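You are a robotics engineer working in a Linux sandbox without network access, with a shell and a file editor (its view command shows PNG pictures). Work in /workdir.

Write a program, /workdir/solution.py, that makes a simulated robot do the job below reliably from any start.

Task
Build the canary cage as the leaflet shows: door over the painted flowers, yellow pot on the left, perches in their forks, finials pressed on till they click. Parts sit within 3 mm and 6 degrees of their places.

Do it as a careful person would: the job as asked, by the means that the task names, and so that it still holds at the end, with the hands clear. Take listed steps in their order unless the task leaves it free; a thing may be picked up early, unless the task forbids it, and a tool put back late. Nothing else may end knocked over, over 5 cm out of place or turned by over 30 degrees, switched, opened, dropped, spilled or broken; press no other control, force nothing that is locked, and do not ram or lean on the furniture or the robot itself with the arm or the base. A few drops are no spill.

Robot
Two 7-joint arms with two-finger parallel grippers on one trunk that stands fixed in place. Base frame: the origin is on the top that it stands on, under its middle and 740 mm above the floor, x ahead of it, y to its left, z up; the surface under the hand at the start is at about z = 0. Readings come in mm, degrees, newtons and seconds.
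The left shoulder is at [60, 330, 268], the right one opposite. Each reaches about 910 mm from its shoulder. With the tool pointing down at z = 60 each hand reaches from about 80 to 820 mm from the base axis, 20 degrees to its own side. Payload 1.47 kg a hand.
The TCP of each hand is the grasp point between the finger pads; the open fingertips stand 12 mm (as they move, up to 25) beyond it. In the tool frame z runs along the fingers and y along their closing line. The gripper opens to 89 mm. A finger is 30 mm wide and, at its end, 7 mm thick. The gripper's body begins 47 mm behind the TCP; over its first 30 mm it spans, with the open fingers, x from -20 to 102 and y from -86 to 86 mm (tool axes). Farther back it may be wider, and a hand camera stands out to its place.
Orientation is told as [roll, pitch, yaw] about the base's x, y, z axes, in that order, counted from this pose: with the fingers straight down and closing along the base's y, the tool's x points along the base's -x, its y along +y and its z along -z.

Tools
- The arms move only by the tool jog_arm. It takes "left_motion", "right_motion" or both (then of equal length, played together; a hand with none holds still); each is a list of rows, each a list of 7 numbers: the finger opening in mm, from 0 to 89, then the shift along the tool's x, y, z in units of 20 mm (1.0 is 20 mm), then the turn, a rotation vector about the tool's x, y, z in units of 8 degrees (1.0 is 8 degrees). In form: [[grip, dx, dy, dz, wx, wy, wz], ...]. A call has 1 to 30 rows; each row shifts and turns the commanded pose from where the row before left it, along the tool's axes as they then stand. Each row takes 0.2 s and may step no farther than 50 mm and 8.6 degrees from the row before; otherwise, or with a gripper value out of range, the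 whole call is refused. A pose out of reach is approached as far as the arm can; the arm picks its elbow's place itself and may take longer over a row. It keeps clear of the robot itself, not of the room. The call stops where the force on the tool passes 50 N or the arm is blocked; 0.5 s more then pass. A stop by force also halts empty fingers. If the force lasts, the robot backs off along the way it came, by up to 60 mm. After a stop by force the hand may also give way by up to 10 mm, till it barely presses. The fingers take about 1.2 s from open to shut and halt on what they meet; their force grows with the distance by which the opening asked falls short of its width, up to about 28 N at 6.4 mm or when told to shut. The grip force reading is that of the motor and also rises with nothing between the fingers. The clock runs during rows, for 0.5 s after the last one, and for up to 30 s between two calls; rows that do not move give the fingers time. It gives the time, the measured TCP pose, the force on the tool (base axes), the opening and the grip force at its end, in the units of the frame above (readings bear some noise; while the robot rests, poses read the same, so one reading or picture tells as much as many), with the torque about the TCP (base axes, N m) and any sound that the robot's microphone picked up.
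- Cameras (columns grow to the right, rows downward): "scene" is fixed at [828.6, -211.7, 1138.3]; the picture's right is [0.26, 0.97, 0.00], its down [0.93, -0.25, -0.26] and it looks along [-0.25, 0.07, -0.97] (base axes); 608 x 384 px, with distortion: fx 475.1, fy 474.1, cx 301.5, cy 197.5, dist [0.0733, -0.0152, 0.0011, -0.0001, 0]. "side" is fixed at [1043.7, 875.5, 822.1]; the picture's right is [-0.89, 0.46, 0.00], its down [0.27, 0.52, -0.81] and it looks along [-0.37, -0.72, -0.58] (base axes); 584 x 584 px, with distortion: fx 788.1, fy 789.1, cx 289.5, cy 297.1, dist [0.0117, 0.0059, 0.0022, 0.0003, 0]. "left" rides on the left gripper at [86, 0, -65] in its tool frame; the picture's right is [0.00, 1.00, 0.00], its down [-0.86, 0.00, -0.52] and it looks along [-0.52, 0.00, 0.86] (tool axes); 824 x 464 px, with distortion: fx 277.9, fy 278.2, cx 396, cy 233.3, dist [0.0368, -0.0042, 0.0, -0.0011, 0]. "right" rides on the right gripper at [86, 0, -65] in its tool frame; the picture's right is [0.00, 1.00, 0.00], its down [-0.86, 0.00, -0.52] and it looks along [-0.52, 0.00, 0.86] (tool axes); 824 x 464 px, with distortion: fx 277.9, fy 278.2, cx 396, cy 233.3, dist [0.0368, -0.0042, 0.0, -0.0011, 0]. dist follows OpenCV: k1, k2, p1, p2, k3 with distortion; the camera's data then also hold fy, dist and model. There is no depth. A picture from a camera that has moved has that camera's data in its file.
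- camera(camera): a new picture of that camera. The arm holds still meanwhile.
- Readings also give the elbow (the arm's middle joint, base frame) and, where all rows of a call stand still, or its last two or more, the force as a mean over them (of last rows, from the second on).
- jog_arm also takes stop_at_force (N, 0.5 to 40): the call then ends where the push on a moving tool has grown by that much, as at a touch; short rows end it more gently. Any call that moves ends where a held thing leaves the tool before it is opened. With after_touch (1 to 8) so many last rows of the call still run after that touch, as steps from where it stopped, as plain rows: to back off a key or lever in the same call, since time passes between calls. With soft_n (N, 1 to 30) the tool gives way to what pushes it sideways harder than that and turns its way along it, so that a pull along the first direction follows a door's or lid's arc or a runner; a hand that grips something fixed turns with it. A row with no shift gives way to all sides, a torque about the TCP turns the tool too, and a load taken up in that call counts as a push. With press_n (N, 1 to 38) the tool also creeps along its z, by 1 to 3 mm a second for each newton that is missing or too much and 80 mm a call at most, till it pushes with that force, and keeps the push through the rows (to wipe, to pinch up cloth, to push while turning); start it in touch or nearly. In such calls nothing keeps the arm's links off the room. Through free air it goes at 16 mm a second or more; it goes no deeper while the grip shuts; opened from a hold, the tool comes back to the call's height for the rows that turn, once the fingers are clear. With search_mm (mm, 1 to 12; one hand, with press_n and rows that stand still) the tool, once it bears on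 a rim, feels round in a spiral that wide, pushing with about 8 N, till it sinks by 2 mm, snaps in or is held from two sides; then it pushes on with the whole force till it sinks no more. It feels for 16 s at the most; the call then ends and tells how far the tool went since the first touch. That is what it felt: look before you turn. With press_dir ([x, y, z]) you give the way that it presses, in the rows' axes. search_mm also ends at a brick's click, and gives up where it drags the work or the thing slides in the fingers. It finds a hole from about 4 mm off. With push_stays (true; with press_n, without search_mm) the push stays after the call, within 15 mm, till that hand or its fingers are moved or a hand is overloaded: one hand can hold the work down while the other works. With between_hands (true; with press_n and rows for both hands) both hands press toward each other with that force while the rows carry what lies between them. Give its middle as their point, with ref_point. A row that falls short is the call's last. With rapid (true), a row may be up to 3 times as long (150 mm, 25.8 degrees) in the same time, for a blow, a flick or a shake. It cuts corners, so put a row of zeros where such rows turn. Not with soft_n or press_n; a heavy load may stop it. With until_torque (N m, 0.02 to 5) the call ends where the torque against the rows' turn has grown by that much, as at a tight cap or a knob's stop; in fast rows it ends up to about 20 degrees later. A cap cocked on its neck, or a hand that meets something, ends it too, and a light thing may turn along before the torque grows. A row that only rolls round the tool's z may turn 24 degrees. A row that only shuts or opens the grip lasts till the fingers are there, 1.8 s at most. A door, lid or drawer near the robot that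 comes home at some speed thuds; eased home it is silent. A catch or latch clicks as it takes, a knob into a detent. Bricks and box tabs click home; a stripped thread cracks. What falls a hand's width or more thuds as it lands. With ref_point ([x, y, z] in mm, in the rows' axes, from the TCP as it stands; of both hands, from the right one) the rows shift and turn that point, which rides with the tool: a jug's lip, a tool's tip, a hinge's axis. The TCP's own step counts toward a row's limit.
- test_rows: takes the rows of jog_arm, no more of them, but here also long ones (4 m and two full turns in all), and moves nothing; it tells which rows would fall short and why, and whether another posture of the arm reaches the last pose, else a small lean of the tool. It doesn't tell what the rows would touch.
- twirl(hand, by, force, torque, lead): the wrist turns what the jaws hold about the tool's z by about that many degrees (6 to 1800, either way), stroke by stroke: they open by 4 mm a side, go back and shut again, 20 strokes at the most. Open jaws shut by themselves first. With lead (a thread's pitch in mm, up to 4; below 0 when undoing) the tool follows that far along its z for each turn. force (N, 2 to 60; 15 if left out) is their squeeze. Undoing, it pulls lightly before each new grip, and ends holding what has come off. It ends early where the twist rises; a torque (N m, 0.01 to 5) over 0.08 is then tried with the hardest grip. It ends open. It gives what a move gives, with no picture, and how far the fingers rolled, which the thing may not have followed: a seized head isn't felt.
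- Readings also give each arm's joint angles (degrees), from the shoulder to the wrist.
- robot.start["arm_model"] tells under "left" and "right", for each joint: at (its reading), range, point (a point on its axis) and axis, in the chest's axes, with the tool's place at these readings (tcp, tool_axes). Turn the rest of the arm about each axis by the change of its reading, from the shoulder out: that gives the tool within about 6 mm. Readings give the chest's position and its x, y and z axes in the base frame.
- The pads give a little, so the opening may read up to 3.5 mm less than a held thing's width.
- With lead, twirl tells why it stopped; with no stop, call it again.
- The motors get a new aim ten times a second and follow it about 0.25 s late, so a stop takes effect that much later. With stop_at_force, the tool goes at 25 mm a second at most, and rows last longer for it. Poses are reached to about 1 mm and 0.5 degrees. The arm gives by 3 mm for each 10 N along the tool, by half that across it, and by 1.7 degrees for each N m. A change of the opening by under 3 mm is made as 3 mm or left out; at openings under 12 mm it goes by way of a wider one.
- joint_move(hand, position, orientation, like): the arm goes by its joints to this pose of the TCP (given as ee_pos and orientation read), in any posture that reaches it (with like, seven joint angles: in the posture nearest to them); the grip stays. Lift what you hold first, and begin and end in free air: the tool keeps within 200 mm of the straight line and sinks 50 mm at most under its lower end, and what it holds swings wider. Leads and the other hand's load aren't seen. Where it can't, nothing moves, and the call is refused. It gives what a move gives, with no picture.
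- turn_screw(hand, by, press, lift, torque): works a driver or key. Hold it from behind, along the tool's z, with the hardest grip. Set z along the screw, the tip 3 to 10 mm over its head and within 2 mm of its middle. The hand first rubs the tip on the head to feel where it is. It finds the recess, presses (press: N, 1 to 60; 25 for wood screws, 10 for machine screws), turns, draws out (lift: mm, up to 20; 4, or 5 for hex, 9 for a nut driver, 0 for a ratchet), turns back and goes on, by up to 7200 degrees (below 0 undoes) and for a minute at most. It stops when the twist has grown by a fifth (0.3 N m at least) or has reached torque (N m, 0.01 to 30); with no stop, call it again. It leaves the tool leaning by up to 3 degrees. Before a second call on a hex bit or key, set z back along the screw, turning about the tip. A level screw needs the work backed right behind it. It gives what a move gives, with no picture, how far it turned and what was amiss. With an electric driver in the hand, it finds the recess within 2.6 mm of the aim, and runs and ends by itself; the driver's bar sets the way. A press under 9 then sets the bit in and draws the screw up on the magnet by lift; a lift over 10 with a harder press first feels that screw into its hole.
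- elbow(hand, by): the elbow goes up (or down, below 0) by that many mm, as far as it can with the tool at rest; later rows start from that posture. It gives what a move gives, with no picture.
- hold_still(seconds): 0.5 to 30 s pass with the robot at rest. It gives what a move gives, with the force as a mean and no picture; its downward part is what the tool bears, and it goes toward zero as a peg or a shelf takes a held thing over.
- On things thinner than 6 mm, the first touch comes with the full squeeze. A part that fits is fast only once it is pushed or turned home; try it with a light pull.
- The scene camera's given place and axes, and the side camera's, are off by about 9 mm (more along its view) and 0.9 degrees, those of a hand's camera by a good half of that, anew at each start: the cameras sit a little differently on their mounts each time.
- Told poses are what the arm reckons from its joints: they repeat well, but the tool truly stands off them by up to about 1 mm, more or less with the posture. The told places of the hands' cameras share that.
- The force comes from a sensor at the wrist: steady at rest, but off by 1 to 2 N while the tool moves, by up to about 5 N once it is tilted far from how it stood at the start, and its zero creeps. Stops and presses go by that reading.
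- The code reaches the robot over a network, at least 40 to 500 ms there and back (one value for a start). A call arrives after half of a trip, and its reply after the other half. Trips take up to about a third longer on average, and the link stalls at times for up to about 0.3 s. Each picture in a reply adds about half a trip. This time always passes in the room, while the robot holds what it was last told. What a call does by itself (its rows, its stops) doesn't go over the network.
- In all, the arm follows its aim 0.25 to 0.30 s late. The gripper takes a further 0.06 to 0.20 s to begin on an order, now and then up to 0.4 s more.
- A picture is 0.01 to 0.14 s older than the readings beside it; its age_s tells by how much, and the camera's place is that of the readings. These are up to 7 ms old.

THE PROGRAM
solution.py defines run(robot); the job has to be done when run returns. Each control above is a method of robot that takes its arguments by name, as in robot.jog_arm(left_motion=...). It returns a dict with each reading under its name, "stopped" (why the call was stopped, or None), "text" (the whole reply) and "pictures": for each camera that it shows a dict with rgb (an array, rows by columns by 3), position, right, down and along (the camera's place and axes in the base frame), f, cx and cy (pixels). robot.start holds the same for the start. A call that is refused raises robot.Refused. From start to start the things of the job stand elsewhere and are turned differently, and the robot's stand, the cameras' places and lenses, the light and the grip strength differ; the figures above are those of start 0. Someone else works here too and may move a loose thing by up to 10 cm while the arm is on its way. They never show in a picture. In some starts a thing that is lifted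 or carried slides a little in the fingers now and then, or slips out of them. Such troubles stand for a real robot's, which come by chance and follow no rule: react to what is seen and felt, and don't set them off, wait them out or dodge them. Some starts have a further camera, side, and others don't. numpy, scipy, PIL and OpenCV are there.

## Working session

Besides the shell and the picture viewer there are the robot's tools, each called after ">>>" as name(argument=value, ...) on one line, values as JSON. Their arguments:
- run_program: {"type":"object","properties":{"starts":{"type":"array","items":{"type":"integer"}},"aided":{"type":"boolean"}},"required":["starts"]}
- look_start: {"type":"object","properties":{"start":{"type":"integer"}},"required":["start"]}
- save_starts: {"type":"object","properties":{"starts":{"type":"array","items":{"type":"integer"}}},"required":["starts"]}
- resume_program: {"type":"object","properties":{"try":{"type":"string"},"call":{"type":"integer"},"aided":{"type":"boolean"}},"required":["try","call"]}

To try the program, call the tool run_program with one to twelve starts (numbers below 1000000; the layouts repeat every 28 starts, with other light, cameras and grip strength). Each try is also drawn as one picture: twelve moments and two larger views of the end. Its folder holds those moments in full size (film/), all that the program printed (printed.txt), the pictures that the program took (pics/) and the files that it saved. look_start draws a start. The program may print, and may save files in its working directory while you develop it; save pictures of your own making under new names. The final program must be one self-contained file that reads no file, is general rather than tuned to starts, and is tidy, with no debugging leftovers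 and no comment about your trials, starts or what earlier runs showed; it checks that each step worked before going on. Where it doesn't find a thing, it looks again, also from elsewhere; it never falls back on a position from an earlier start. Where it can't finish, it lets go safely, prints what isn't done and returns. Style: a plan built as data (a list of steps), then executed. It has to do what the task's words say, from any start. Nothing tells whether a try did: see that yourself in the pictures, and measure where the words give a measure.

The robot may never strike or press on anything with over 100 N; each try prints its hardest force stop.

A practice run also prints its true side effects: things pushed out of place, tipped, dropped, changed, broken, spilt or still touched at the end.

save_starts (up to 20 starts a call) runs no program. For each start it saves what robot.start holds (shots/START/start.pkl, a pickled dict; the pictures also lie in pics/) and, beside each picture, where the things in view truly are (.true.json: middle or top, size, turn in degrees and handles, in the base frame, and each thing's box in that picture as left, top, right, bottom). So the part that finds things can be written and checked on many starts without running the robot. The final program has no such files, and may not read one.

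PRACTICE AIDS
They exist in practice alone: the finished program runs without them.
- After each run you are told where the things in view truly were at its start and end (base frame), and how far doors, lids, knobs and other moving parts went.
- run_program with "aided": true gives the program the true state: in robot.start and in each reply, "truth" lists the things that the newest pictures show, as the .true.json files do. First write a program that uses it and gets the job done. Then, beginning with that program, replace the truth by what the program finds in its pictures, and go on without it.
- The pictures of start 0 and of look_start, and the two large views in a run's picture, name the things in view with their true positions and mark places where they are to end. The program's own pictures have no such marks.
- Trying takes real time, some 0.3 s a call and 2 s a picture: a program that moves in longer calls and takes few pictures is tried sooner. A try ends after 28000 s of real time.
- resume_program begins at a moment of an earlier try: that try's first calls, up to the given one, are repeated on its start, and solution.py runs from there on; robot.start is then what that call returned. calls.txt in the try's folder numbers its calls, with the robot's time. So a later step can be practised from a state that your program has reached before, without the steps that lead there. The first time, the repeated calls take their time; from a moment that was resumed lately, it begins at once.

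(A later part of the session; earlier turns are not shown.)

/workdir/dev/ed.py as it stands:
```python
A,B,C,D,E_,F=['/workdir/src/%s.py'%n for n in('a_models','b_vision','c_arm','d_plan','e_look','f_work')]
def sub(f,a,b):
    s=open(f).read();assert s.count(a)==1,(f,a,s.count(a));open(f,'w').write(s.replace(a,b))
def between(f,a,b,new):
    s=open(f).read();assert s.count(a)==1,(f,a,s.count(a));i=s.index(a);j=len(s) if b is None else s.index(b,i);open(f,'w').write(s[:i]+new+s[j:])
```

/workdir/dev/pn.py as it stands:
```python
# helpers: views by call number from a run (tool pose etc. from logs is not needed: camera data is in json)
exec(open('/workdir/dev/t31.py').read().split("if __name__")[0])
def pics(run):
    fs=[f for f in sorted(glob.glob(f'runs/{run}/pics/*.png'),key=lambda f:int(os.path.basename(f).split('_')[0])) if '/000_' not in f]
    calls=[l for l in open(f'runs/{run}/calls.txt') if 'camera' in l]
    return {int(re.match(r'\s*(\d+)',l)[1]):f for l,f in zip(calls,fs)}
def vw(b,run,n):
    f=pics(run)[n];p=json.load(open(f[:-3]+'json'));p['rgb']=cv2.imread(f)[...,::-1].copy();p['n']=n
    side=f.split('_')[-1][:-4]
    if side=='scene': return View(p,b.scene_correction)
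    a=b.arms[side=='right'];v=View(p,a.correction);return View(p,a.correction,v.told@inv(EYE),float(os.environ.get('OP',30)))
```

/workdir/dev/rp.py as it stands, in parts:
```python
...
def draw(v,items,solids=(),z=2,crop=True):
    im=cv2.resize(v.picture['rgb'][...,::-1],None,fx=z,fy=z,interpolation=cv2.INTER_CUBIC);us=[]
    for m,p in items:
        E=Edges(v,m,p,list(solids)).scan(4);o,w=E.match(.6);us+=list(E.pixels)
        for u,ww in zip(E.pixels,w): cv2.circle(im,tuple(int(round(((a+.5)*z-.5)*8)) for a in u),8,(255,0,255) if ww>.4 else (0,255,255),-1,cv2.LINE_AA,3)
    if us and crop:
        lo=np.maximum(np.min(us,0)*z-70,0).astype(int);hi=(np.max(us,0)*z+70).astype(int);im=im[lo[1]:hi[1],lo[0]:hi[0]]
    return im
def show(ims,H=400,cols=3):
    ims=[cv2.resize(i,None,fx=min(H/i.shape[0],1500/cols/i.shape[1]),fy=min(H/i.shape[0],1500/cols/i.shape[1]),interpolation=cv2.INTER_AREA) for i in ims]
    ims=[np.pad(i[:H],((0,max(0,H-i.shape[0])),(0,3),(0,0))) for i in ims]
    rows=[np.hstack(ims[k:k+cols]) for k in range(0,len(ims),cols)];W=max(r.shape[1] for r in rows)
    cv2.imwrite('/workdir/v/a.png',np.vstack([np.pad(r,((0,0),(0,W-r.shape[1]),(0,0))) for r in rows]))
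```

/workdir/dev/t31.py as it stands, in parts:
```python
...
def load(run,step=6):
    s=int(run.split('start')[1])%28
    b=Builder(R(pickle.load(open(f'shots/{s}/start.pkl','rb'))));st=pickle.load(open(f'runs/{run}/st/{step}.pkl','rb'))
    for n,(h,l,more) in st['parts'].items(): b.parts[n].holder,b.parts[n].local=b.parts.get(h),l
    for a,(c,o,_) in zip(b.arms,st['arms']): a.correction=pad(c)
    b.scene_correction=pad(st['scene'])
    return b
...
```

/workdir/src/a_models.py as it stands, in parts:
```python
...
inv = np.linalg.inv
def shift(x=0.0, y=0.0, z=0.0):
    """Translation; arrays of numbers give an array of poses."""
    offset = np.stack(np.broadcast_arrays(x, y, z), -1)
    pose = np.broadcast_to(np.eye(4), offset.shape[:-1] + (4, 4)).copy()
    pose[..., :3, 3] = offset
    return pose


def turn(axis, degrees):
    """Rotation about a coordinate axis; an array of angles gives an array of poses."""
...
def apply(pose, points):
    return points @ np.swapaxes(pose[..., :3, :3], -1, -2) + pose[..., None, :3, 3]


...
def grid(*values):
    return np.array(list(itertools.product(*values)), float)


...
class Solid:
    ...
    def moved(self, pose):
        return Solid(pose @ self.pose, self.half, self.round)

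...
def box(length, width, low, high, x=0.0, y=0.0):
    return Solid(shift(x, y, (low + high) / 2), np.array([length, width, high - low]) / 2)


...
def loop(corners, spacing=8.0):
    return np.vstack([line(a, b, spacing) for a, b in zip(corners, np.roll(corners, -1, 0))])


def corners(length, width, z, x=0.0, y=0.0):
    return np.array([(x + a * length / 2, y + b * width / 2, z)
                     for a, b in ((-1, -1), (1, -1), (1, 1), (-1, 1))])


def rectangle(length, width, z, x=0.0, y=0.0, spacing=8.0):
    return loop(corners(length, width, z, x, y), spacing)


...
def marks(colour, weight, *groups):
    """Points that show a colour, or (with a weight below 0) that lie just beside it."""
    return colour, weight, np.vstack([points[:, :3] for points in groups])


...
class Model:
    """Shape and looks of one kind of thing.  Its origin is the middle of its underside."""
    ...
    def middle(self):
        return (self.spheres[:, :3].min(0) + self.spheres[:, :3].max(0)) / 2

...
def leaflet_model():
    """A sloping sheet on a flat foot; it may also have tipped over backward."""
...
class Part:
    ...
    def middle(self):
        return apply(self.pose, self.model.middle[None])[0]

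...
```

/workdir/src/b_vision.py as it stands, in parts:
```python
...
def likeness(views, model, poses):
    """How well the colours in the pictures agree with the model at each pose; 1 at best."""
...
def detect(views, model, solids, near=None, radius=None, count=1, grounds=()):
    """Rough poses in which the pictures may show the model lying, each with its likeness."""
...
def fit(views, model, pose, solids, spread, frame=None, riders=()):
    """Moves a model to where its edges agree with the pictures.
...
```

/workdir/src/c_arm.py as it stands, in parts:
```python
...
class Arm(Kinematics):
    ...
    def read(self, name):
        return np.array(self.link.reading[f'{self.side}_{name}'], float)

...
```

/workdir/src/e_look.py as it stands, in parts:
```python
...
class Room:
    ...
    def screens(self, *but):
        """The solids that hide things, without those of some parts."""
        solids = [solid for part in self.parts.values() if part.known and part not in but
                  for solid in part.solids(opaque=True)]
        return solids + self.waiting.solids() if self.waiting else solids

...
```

View /workdir/v/a.png

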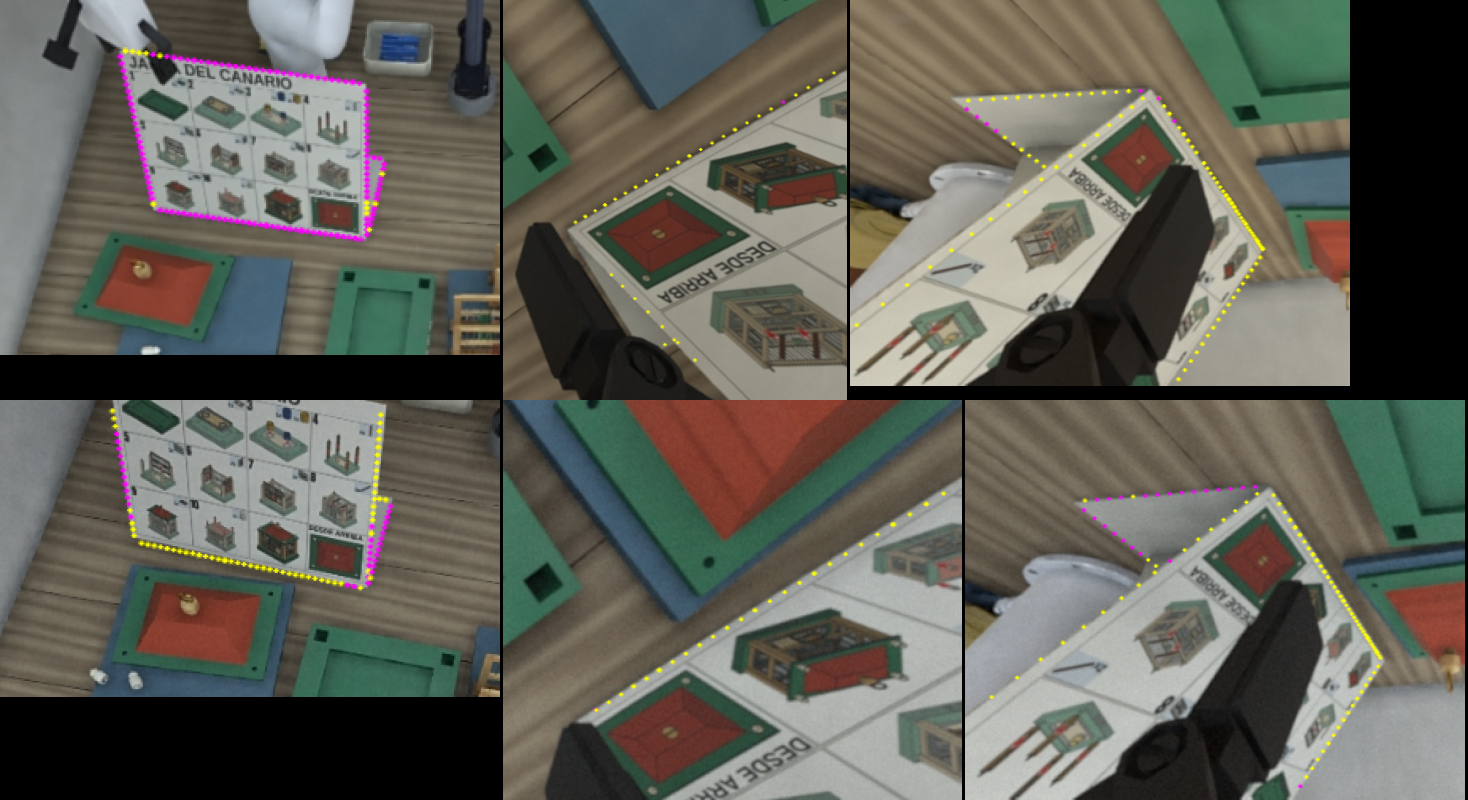

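```bash
cd /workdir; cat > /tmp/e.py <<'E'
exec(open('/workdir/dev/ed.py').read())
between(A,"def leaflet_model","class Part",'''def leaflet_model():
    """A sloping sheet on a flat foot; it may also have tipped over backward."""
    slope = shift(z=3.5) @ turn(X, 61.2)
    columns, rows = np.array([-153, -51, 51, 153]), np.array([45, 132, 218])
    margins = np.vstack([grid(np.r_[columns - 46, 204], range(12, 290, 30), [0]),
                         grid(columns, (6, 96, 185, 292), [0])])
    return Model(
        ('paper',), [box(430, 309, -12, 4, y=151.5).moved(slope), box(430, 200, -4, 6, y=96)],
        [loop(apply(slope, corners(421, 303, 0, y=151.5)), 12), rectangle(421, 189, 3, y=94.5, spacing=12)],
        [marks('paper', 0.6, apply(slope, margins)),
         marks('paper', -0.3, apply(slope, grid(columns, rows, [0]))),
         marks('paper', -0.6, apply(slope, rectangle(456, 335, 0, y=151.5, spacing=30)[:, :3])),
         marks('red', 0.2, apply(slope, grid((128, 140, 166, 178), (30, 45, 60), [0])))],
        opaque=[box(421, 303, -2, 0, y=151.5).moved(slope), box(421, 189, 0, 3, y=94.5)],
        rests=[np.eye(4), shift(z=203) @ turn(X, -103)], grounds=(0.0,), tint=0.3)


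''')
E
python /tmp/e.py; cat > /tmp/a.py <<'E'
exec(open('/workdir/dev/pn.py').read())
os.environ['OP']='89';run='028_start29';b=load(run,3);L=b.parts['leaflet'];m=L.model
P=pics(run);vs=[vw(b,run,n) for n in P if 6<=n<53];sc=vs[0]
c=apply(L.pose,m.middle[None])[0];res=[]
for s,r in detect([sc],m,[],count=4):
    c=shift(*apply(r,m.middle[None])[0])
    for a in (0,90,180,270):
        f=fit([sc],m,c@turn(Z,a)@inv(c)@r,b.screens(L),(25,25,1,.3,.3,7));res.append((f.support,f.pose));print('%.2f %d %.2f %.2f'%(s,a,f.support,likeness([sc],m,f.pose)),f.pose[:3,3].round(),end=' | ')
    print()
pose=max(res,key=lambda r:r[0])[1]
for sp in ((10,10,10,3,3,3),(4,4,4,1,1,1)):
    f=fit(vs,m,pose,b.screens(L),sp);pose=f.pose;print(f.support,pose)
show([draw(v,[(m,pose)],b.screens(L),1,False) for v in [sc]+vs[6:11]],400,2)
E
python /tmp/a.py
```

```text
0.61 0 0.59 0.52 [ 591. -307.  203.] | 0.61 90 0.23 0.03 [ 443. -291.  203.] | 0.61 180 0.37 -0.23 [ 460. -468.  203.] | 0.61 270 0.27 0.17 [ 598. -403.  203.] | 
0.36 0 0.23 -0.16 [ 607. -422.    0.] | 0.36 90 0.26 0.05 [ 515. -244.   -0.] | 0.36 180 0.22 0.01 [ 439. -350.    0.] | 0.36 270 0.25 -0.07 [ 540. -470.   -0.] | 
0.28 0 0.14 0.12 [561. -25. 203.] | 0.28 90 0.23 -0.07 [ 711. -124.  203.] | 0.28 180 0.20 -0.08 [773. -30. 203.] | 0.28 270 0.13 -0.13 [719.  67. 203.] | 
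0.27 0 0.45 0.12 [ 552. -148.   -0.] | 0.27 90 0.22 0.02 [ 715. -148.    0.] | 0.27 180 0.37 -0.05 [658.  41.   0.] | 0.27 270 0.26 -0.00 [620.  -0.   0.] | 
0.20 0 0.32 0.17 [  42. -470.  203.] | 0.20 90 0.21 -0.03 [ 188. -421.  203.] | 0.20 180 0.22 0.02 [  62. -219.  203.] | 0.20 270 0.24 -0.10 [   5. -344.  203.] | 
0.16 0 0.21 0.06 [ 307. -244.   -0.] | 0.16 90 0.21 -0.02 [ 438. -179.   -0.] | 0.16 180 0.20 -0.02 [319. -64.  -0.] | 0.16 270 0.23 -0.02 [ 226. -155.   -0.] | 
0.15 0 0.22 0.07 [ 153. -327.   -0.] | 0.15 90 0.19 -0.01 [  13. -328.   -0.] | 0.15 180 0.15 -0.10 [   2. -393.    0.] | 0.15 270 0.27 -0.05 [  49. -489.    0.] | 
0.15 0 0.25 -0.13 [ 905. -564.  203.] | 0.15 90 0.03 -0.26 [ 771. -657.  203.] | 0.15 180 0.11 -0.05 [ 829. -773.  203.] | 0.15 270 0.46 0.13 [ 930. -756.  203.] | 
0.5948242271930223 [[  -0.68    0.12   -0.73  593.15]
 [   0.74    0.16   -0.66 -301.04]
 [   0.04   -0.98   -0.2   214.95]
 [   0.      0.      0.      1.  ]]
0.6003465169218322 [[  -0.68    0.12   -0.73  593.21]
 [   0.74    0.16   -0.66 -300.97]
 [   0.04   -0.98   -0.2   214.97]
 [   0.      0.      0.      1.  ]]
```

View /workdir/v/a.png

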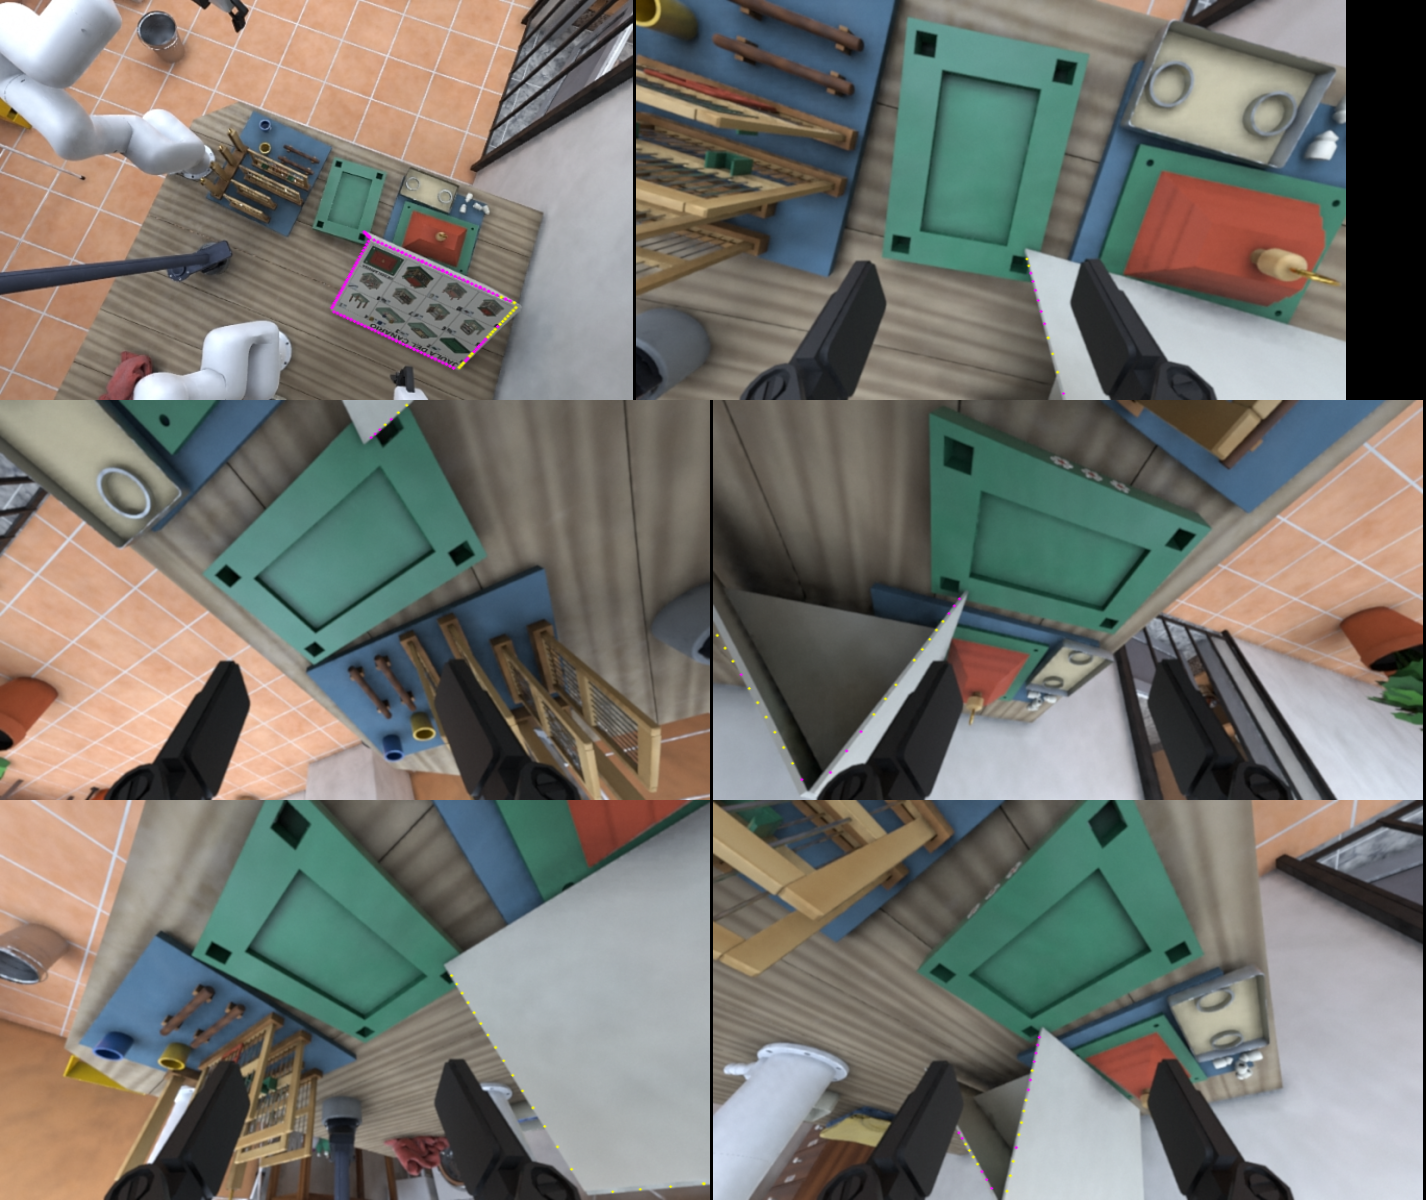

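```bash
cd /workdir && ls && wc -l src/*.py && cat build.sh && cat src/e_look.py
```

```text
build.sh
dev
pics
runs
shots
solution.py
src
start0
v
   615 src/a_models.py
   466 src/b_vision.py
   281 src/c_arm.py
   238 src/d_plan.py
   283 src/e_look.py
   482 src/f_work.py
  2365 total
#!/bin/bash
# usage: build.sh final | build.sh dev [last step] | build.sh resume RUNDIR STEP [last step]
cd /workdir
cat src/*.py > solution.py
if [ "$1" = dev ]; then cat dev/z_log.py >> solution.py; echo "_RESUME=None;_LAST=${2:-None};_OVERLAYS=${OV:-1};_DROPS=${DROPS:-dict()};_SKIP=${SKIP:-()}" >> solution.py; fi
if [ "$1" = resume ]; then cat dev/z_log.py >> solution.py; python -c "
import pickle,sys
b=open('runs/$2/st/$3.pkl','rb').read();print('_RESUME=',b,';_LAST=${4:-None};_OVERLAYS=1;_DROPS=${DROPS:-dict()};_SKIP=${SKIP:-()}');print('resume at call',pickle.loads(b)['n'],file=sys.stderr)" >> solution.py; fi
python -c "exec(open('/workdir/solution.py').read().replace(\"open('log.txt', 'w')\",'None').replace(\"open('fits.pkl', 'wb')\",'None'))"


# ------------------------------------------------------------------------------- finding things

SEEN = 0.42             # least support for a fit of something whose place is about known
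ON_TABLE = (4, 4, 0.5, 0.2, 0.2, 2)     # how far the pose of a big, flat thing may be off
IN_RACK = (1.5, 1.5, 0.5, 1.8, 0.7, 1)  # and that of a part in its rack
FINIALS = [f'finial {i + 1}' for i in range(4)]


class Room:
    """What the robot knows of the things round it, and its ways of finding them."""

    def __init__(self, robot):
        self.link = Link(robot)
        self.arms = [Arm(self.link, side) for side in ('left', 'right')]
        models = {'leaflet': leaflet_model(), 'base': base_model(), 'board': board_model(),
                  'mat': mat_model(), 'roof': roof_model(), 'tray': tray_model(),
                  'yellow pot': pot_model('yellow'), 'blue pot': pot_model('blue'),
                  **{name: model for name, model, _ in RACKED}, **dict.fromkeys(FINIALS, FINIAL)}
        self.parts = {name: Part(name, model) for name, model in models.items()}
        self.base, self.board, self.mat = (self.parts[name] for name in ('base', 'board', 'mat'))
        self.scene_correction = np.zeros(CAST.stop)
        self.waiting = None     # an arm that holds a part out while the other one moves

    @property
    def fence(self):
        """The wall, which stands beyond the mat as seen from the kit board."""
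        outward = self.mat.middle - self.board.middle
        edge = flat(*self.mat.middle[:2], 0, np.degrees(np.arctan2(outward[Y], outward[X])))
        return [box(200, 2000, 0, 1000, x=390).moved(edge)]

    def screens(self, *but):
        """The solids that hide things, without those of some parts."""
        solids = [solid for part in self.parts.values() if part.known and part not in but
                  for solid in part.solids(opaque=True)]
        return solids + self.waiting.solids() if self.waiting else solids

    def obstacles(self, *but):
        """The solids that the arms must keep clear of."""
        loads = [arm.load for arm in self.arms if arm is not self.waiting]
        solids = [solid for part in self.parts.values()
                  if part.known and part not in (*but, *loads) for solid in part.solids()]
        solids += self.waiting.solids() if self.waiting else []
        return solids + self.fence if self.mat.known else solids

    def nearest_arm(self, point):
        return min(self.arms, key=lambda arm: norm(point - arm.shoulder))

    def park(self, *arms):
        for arm in arms:
            if arm is not self.waiting and norm(as_six(inv(arm.parking) @ arm.pose)) > 10:
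                arm.travel(arm.parking, self.obstacles())

    def move(self, arm, tool):
        """Brings one hand to a pose, with the other out of the way."""
        self.park(*[other for other in self.arms if other is not arm])
        arm.travel(tool, self.obstacles())

    @contextmanager
    def held_out(self, arm):
        """Lets an arm wait with its part while the other, which is given, moves; then parks that one."""
        self.waiting = arm
        try:
            yield next(other for other in self.arms if other is not arm)
        finally:
            self.park(*self.arms)
            self.waiting = None

    def tour(self, arm, points, distances, count, but=(), apart=35.0, gap=25.0, normal=None):
        """Looks at some points from several sides; yields each view while the hand is there."""
        tools, rays, cost = viewpoints(
            arm, points, distances, self.obstacles(), self.screens(*but), gap, normal)
        novelty = np.full(len(tools), apart)
        for _ in range(count + 4):
            if count == 0 or not np.isfinite(cost).any():
                return
            best = np.argmin(cost - novelty / 7)
            try:
                self.move(arm, tools[best])
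            except NoWay:
                cost[norm(tools[:, :3, 3] - tools[best, :3, 3]) < 50] = np.inf
                continue
            spin = angle_between(tools[:, :3, X], tools[best, :3, X]) * (apart > 45)
            novelty = np.minimum(novelty, angle_between(rays, rays[best]) + spin / 2)
            count -= 1
            yield arm.look()

    def scene(self):
        self.park(*self.arms)
        return View(self.link.picture('scene'), self.scene_correction)

    def raise_arms(self):
        """Takes the hands straight up and aside, so that the scene camera sees the table."""
        for arm in self.arms:
            pose = arm.pose
            pose[Z, 3] = max(pose[Z, 3], arm.parking[Z, 3])
            arm.follow(between(arm.aim, pose, 30, 5)[1:])
            arm.swing(arm.joints(arm.parking)[0])

    def spot(self, part, views):
        """The pose at which a big thing is best seen from afar."""
        found = detect(views, part.model, [], count=4)
        if not found or found[0][0] < 0.3:
            raise Trouble(f'the {part.name} is not to be seen')
        return found[0][1]

    def find_big_things(self):
        """Finds the roof, the base, the kit board, the mat and the leaflet from afar."""
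        views = [self.scene()]
        for part in (self.parts['roof'], self.base, self.board):
            part.pose = fit(views, part.model, self.spot(part, views), self.screens(part), ON_TABLE).pose
        for name, _, local in RACKED:
            self.parts[name].put(self.board.pose @ local, self.board)
        self.scene_correction[CAST] += colour_cast(views, self.base.middle, self.screens())
        views = [self.scene()]
        self.parts['leaflet'].pose = self.spot(self.parts['leaflet'], views)
        self.find_mat(views)

    def find_mat(self, views):
        """Finds the mat, most of which may be covered: by the roof at one end, or anyhow."""
        mat, roof = self.mat, self.parts['roof']
        poses = [roof.pose @ flat(0, y, 0, 90) for y in (-75, 75) if roof.holder is None]
        poses += [pose for _, pose in detect(views, mat.model, [], (mat if mat.known else roof).middle, 200)]
        mat.pose = self.measure(mat, views, (6, 6, 0.5, 0.2, 0.2, 3), poses + [mat.local] * mat.known).pose

    def calibrate_cameras(self):
        """Calibrates each hand's camera on the base, and shifts the scene camera to agree."""
        from_afar = self.base.pose
        for arm in self.arms:
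            for _ in range(3):
                sockets = apply(self.base.pose, corners(210, 140, BASE_TOP + 1))
                views = list(self.tour(arm, sockets, (260, 320, 380), 5, [self.base], 90.0, 40.0))
                if len(views) < 3:
                    raise Trouble(f'the {arm.side} hand gets no view of the base')
                correction, pose, misfit = calibrate(views, self.base)
                if misfit < 0.3:
                    break
                self.find_big_things()
            else:
                raise Trouble(f'the {arm.side} camera could not be calibrated')
            arm.correction[GEOMETRY], self.base.pose = correction, pose
            arm.correction[CAST] += colour_cast(views, self.base.middle, self.screens())
        error = (self.base.pose - from_afar)[:3, 3]
        for name in ('leaflet', 'roof', 'board', 'mat'):
            self.parts[name].pose = shift(*error) @ self.parts[name].pose
        self.scene_correction[:3] += self.scene().told[:3, :3].T @ error

    def find_front(self):
        """Turns the base's frame so that the painted flowers are on its -y side."""
        options = []
        for arm, twin in itertools.product(self.arms, self.base.pose @ HALF_TURN):
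            points = apply(twin, grid((-75, -28, 0, 28, 75), [-91], (13, 23)))
            tools, rays, cost = viewpoints(arm, points, (220, 280, 340), self.obstacles(), self.screens(), 25)
            cost = cost + 40 * np.maximum(0.45 - rays @ twin[:3, Y], 0)
            options += [(cost[i], arm, tools[i], twin) for i in np.argsort(cost)[:4]]
        for _, arm, tool, twin in sorted(options, key=lambda option: option[0]):
            try:
                self.move(arm, tool)
            except NoWay:
                continue
            view = arm.look()
            twin = fit([view], self.base.model, twin, self.screens(self.base), ON_TABLE).pose
            contrast = flower_contrast(view, twin, self.screens(self.base))
            if contrast is not None and not 0.3 < contrast < 0.7:
                self.base.pose = twin if contrast > 0.5 else twin @ turn(Z, 180)
                return
        raise Trouble('the painted flowers are not to be seen')

    def measure(self, top, views, spread, poses):
        """The best fit of a thing together with the tall ones that ride on it, from some poses."""
        riders = [part for part in self.parts.values() if part.holder is top
                  and (top is not self.base or part.model is POST or part.name == 'roof')]
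        fits = [fit(views, top.model, levelled(pose), self.screens(top, *riders), spread,
                    riders=[(part.model, part.local) for part in riders]) for pose in poses]
        return max(fits, key=lambda found: found.support + likeness(views, top.model, found.pose) / 2)

    def find_again(self, top):
        """Finds the base or the kit board, which may have been shifted with all that is on it."""
        view, roof, poses = self.scene(), self.parts['roof'], [top.pose]
        sign, grounds = (roof, (POST_TOP,)) if roof.holder is top else (top, ())
        for _, pose in detect([view], sign.model, [], top.middle, 150, 2, grounds)[:3]:
            poses.append(nearest_twin(top.model, pose, top.pose))
        top.pose = self.measure(top, [view], ON_TABLE, poses).pose
        arm = min(self.arms, key=lambda arm: (arm.load is not None, norm(top.middle - arm.shoulder)))
        views = list(self.tour(arm, top.middle + grid((-60, 60), (-60, 60), [0]), (330, 400), 2, [top]))
        found = self.measure(top, views, ON_TABLE, [top.pose])
        if found.support < SEEN:
            raise Lost(f'the {top.name} is not to be found')
        top.pose = found.pose

    def survey(self, top, names):
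        """Measures the kit board or the mat from close by, and finds what lies loose on it."""
        arm, views = self.nearest_arm(top.middle), []
        for _ in range(2):
            middle = top.middle
            outward = unit((middle - arm.shoulder) * (1, 1, 0))
            points = middle + 100 * outward + grid((-60, 60), (-60, 60), [10])
            views = list(self.tour(arm, points, (300, 360), 2))
            if top is self.mat:
                self.find_mat(views)
            top.pose = self.measure(top, views, ON_TABLE, [top.pose]).pose
            if norm(top.middle - middle) < 40:
                break
        parts = [self.parts[name] for name in names]
        for part in parts:
            if not (part.known and self.recognise(part, views, part.middle, 40, [part.pose])):
                part.lose()
                self.recognise(part, views, top.middle, 260)
        for part in parts:
            if not part.known:
                self.locate(part)

    def alike(self, part):
        """The other known things that have a part's colour."""
        return [other for other in self.parts.values()
                if other.known and other is not part and part.model.colours[0] in other.model.colours]

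    def masked(self, part, views):
        """Views in which a part stands out from the known things of its colour."""
        solids = [solid for other in self.alike(part) 
                  for solid in other.solids(opaque=True)[other.model.plinth:]]
        return [view.without(solids) for view in views]

    def recognise(self, part, views, near, radius, guesses=()):
        """Looks for a part in some pictures, and notes its pose if it is there."""
        model = part.model
        by_cage = distance_to(self.base.solids(), near * (1, 1, 0)) < radius
        grounds = (TRAY_FLOOR, BASE_TOP) if by_cage else ()
        for score, found in views and recognise(self.masked(part, views), model, self.screens(part),
                                                near, radius, grounds, guesses, part.trace):
            middle = apply(found.pose, model.middle[None])[0]
            if score > model.sure and all(norm(middle - other.middle) > 14 for other in self.alike(part)):
                part.put(found.pose)
                return True
        return False

    def inspect(self, part, near, radius, guesses=()):
        """Looks for a part near a place, from several sides."""
        model = part.model
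        reach = max(1.1 * model.size, np.clip(2.6 * radius, 170, 360)) * np.array([1, 1.3, 1.6])
        count = (2 if radius < 100 else 3) + (model.colours == ('wood',)) * (1 if radius < 100 else 2)
        points = near + grid((-8, 8), (-8, 8), [5])
        views = list(self.tour(self.nearest_arm(near), points, reach, count, [part]))
        if model is FINIAL:
            found = self.measure(self.mat, views, (1.5, 1.5, 0.3, 0.1, 0.1, 0.4), [self.mat.pose])
            self.mat.pose = found.pose if found.support > SEEN else self.mat.pose
        self.check_racks(part, views)
        return self.recognise(part, views, near, radius, guesses)

    def check_racks(self, fallen, views):
        """Measures the racked parts, which a fallen one may have pushed aslant."""
        for part in self.alike(fallen):
            if part.holder is self.board:
                found = max((fit(views, part.model, pose, self.screens(part), IN_RACK, pose)
                             for pose in part.pose @ turn(X, np.array([0, -3.5, 3.5]))),
                            key=lambda found: found.support)
                part.pose = found.pose if found.support > SEEN - 0.05 and found.count > 60 else part.pose

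    def haunts(self, part):
        """Places at which to look for a lost part, each with a radius; the likeliest come first."""
        if part.trace is not None:
            yield np.r_[apply(part.trace, part.model.middle[None])[0, :2], BASE_TOP], 140
        tried = []
        for score, pose in detect(self.masked(part, [self.scene()]), part.model, self.screens(), count=3):
            place = apply(pose, part.model.middle[None])[0]
            if score > 0.25 and len(tried) < 3 and all(norm(place - other) > 30 for other in tried):
                tried.append(place)
                yield place, 45
        along = self.mat.middle - self.board.middle
        for share, out in grid((0, 1, 0.5, -0.2, 1.2), (110, -60, -230)):
            yield self.board.middle + share * along + out * unit(np.cross((0, 0, 1), along)), 200

    def locate(self, part, guesses=()):
        """Finds a part: where it last was, then round there, then anywhere on the table."""
        if part.known and self.inspect(part, part.middle, 15, [part.pose, *guesses]):
            return
        part.lose()
        for place, radius in self.haunts(part):
            if self.inspect(part, place, radius, guesses) and self.inspect(part, part.middle, 15, [part.pose]):
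                return
            part.lose()
        raise Lost(f'the {part.name} is not to be found')
```

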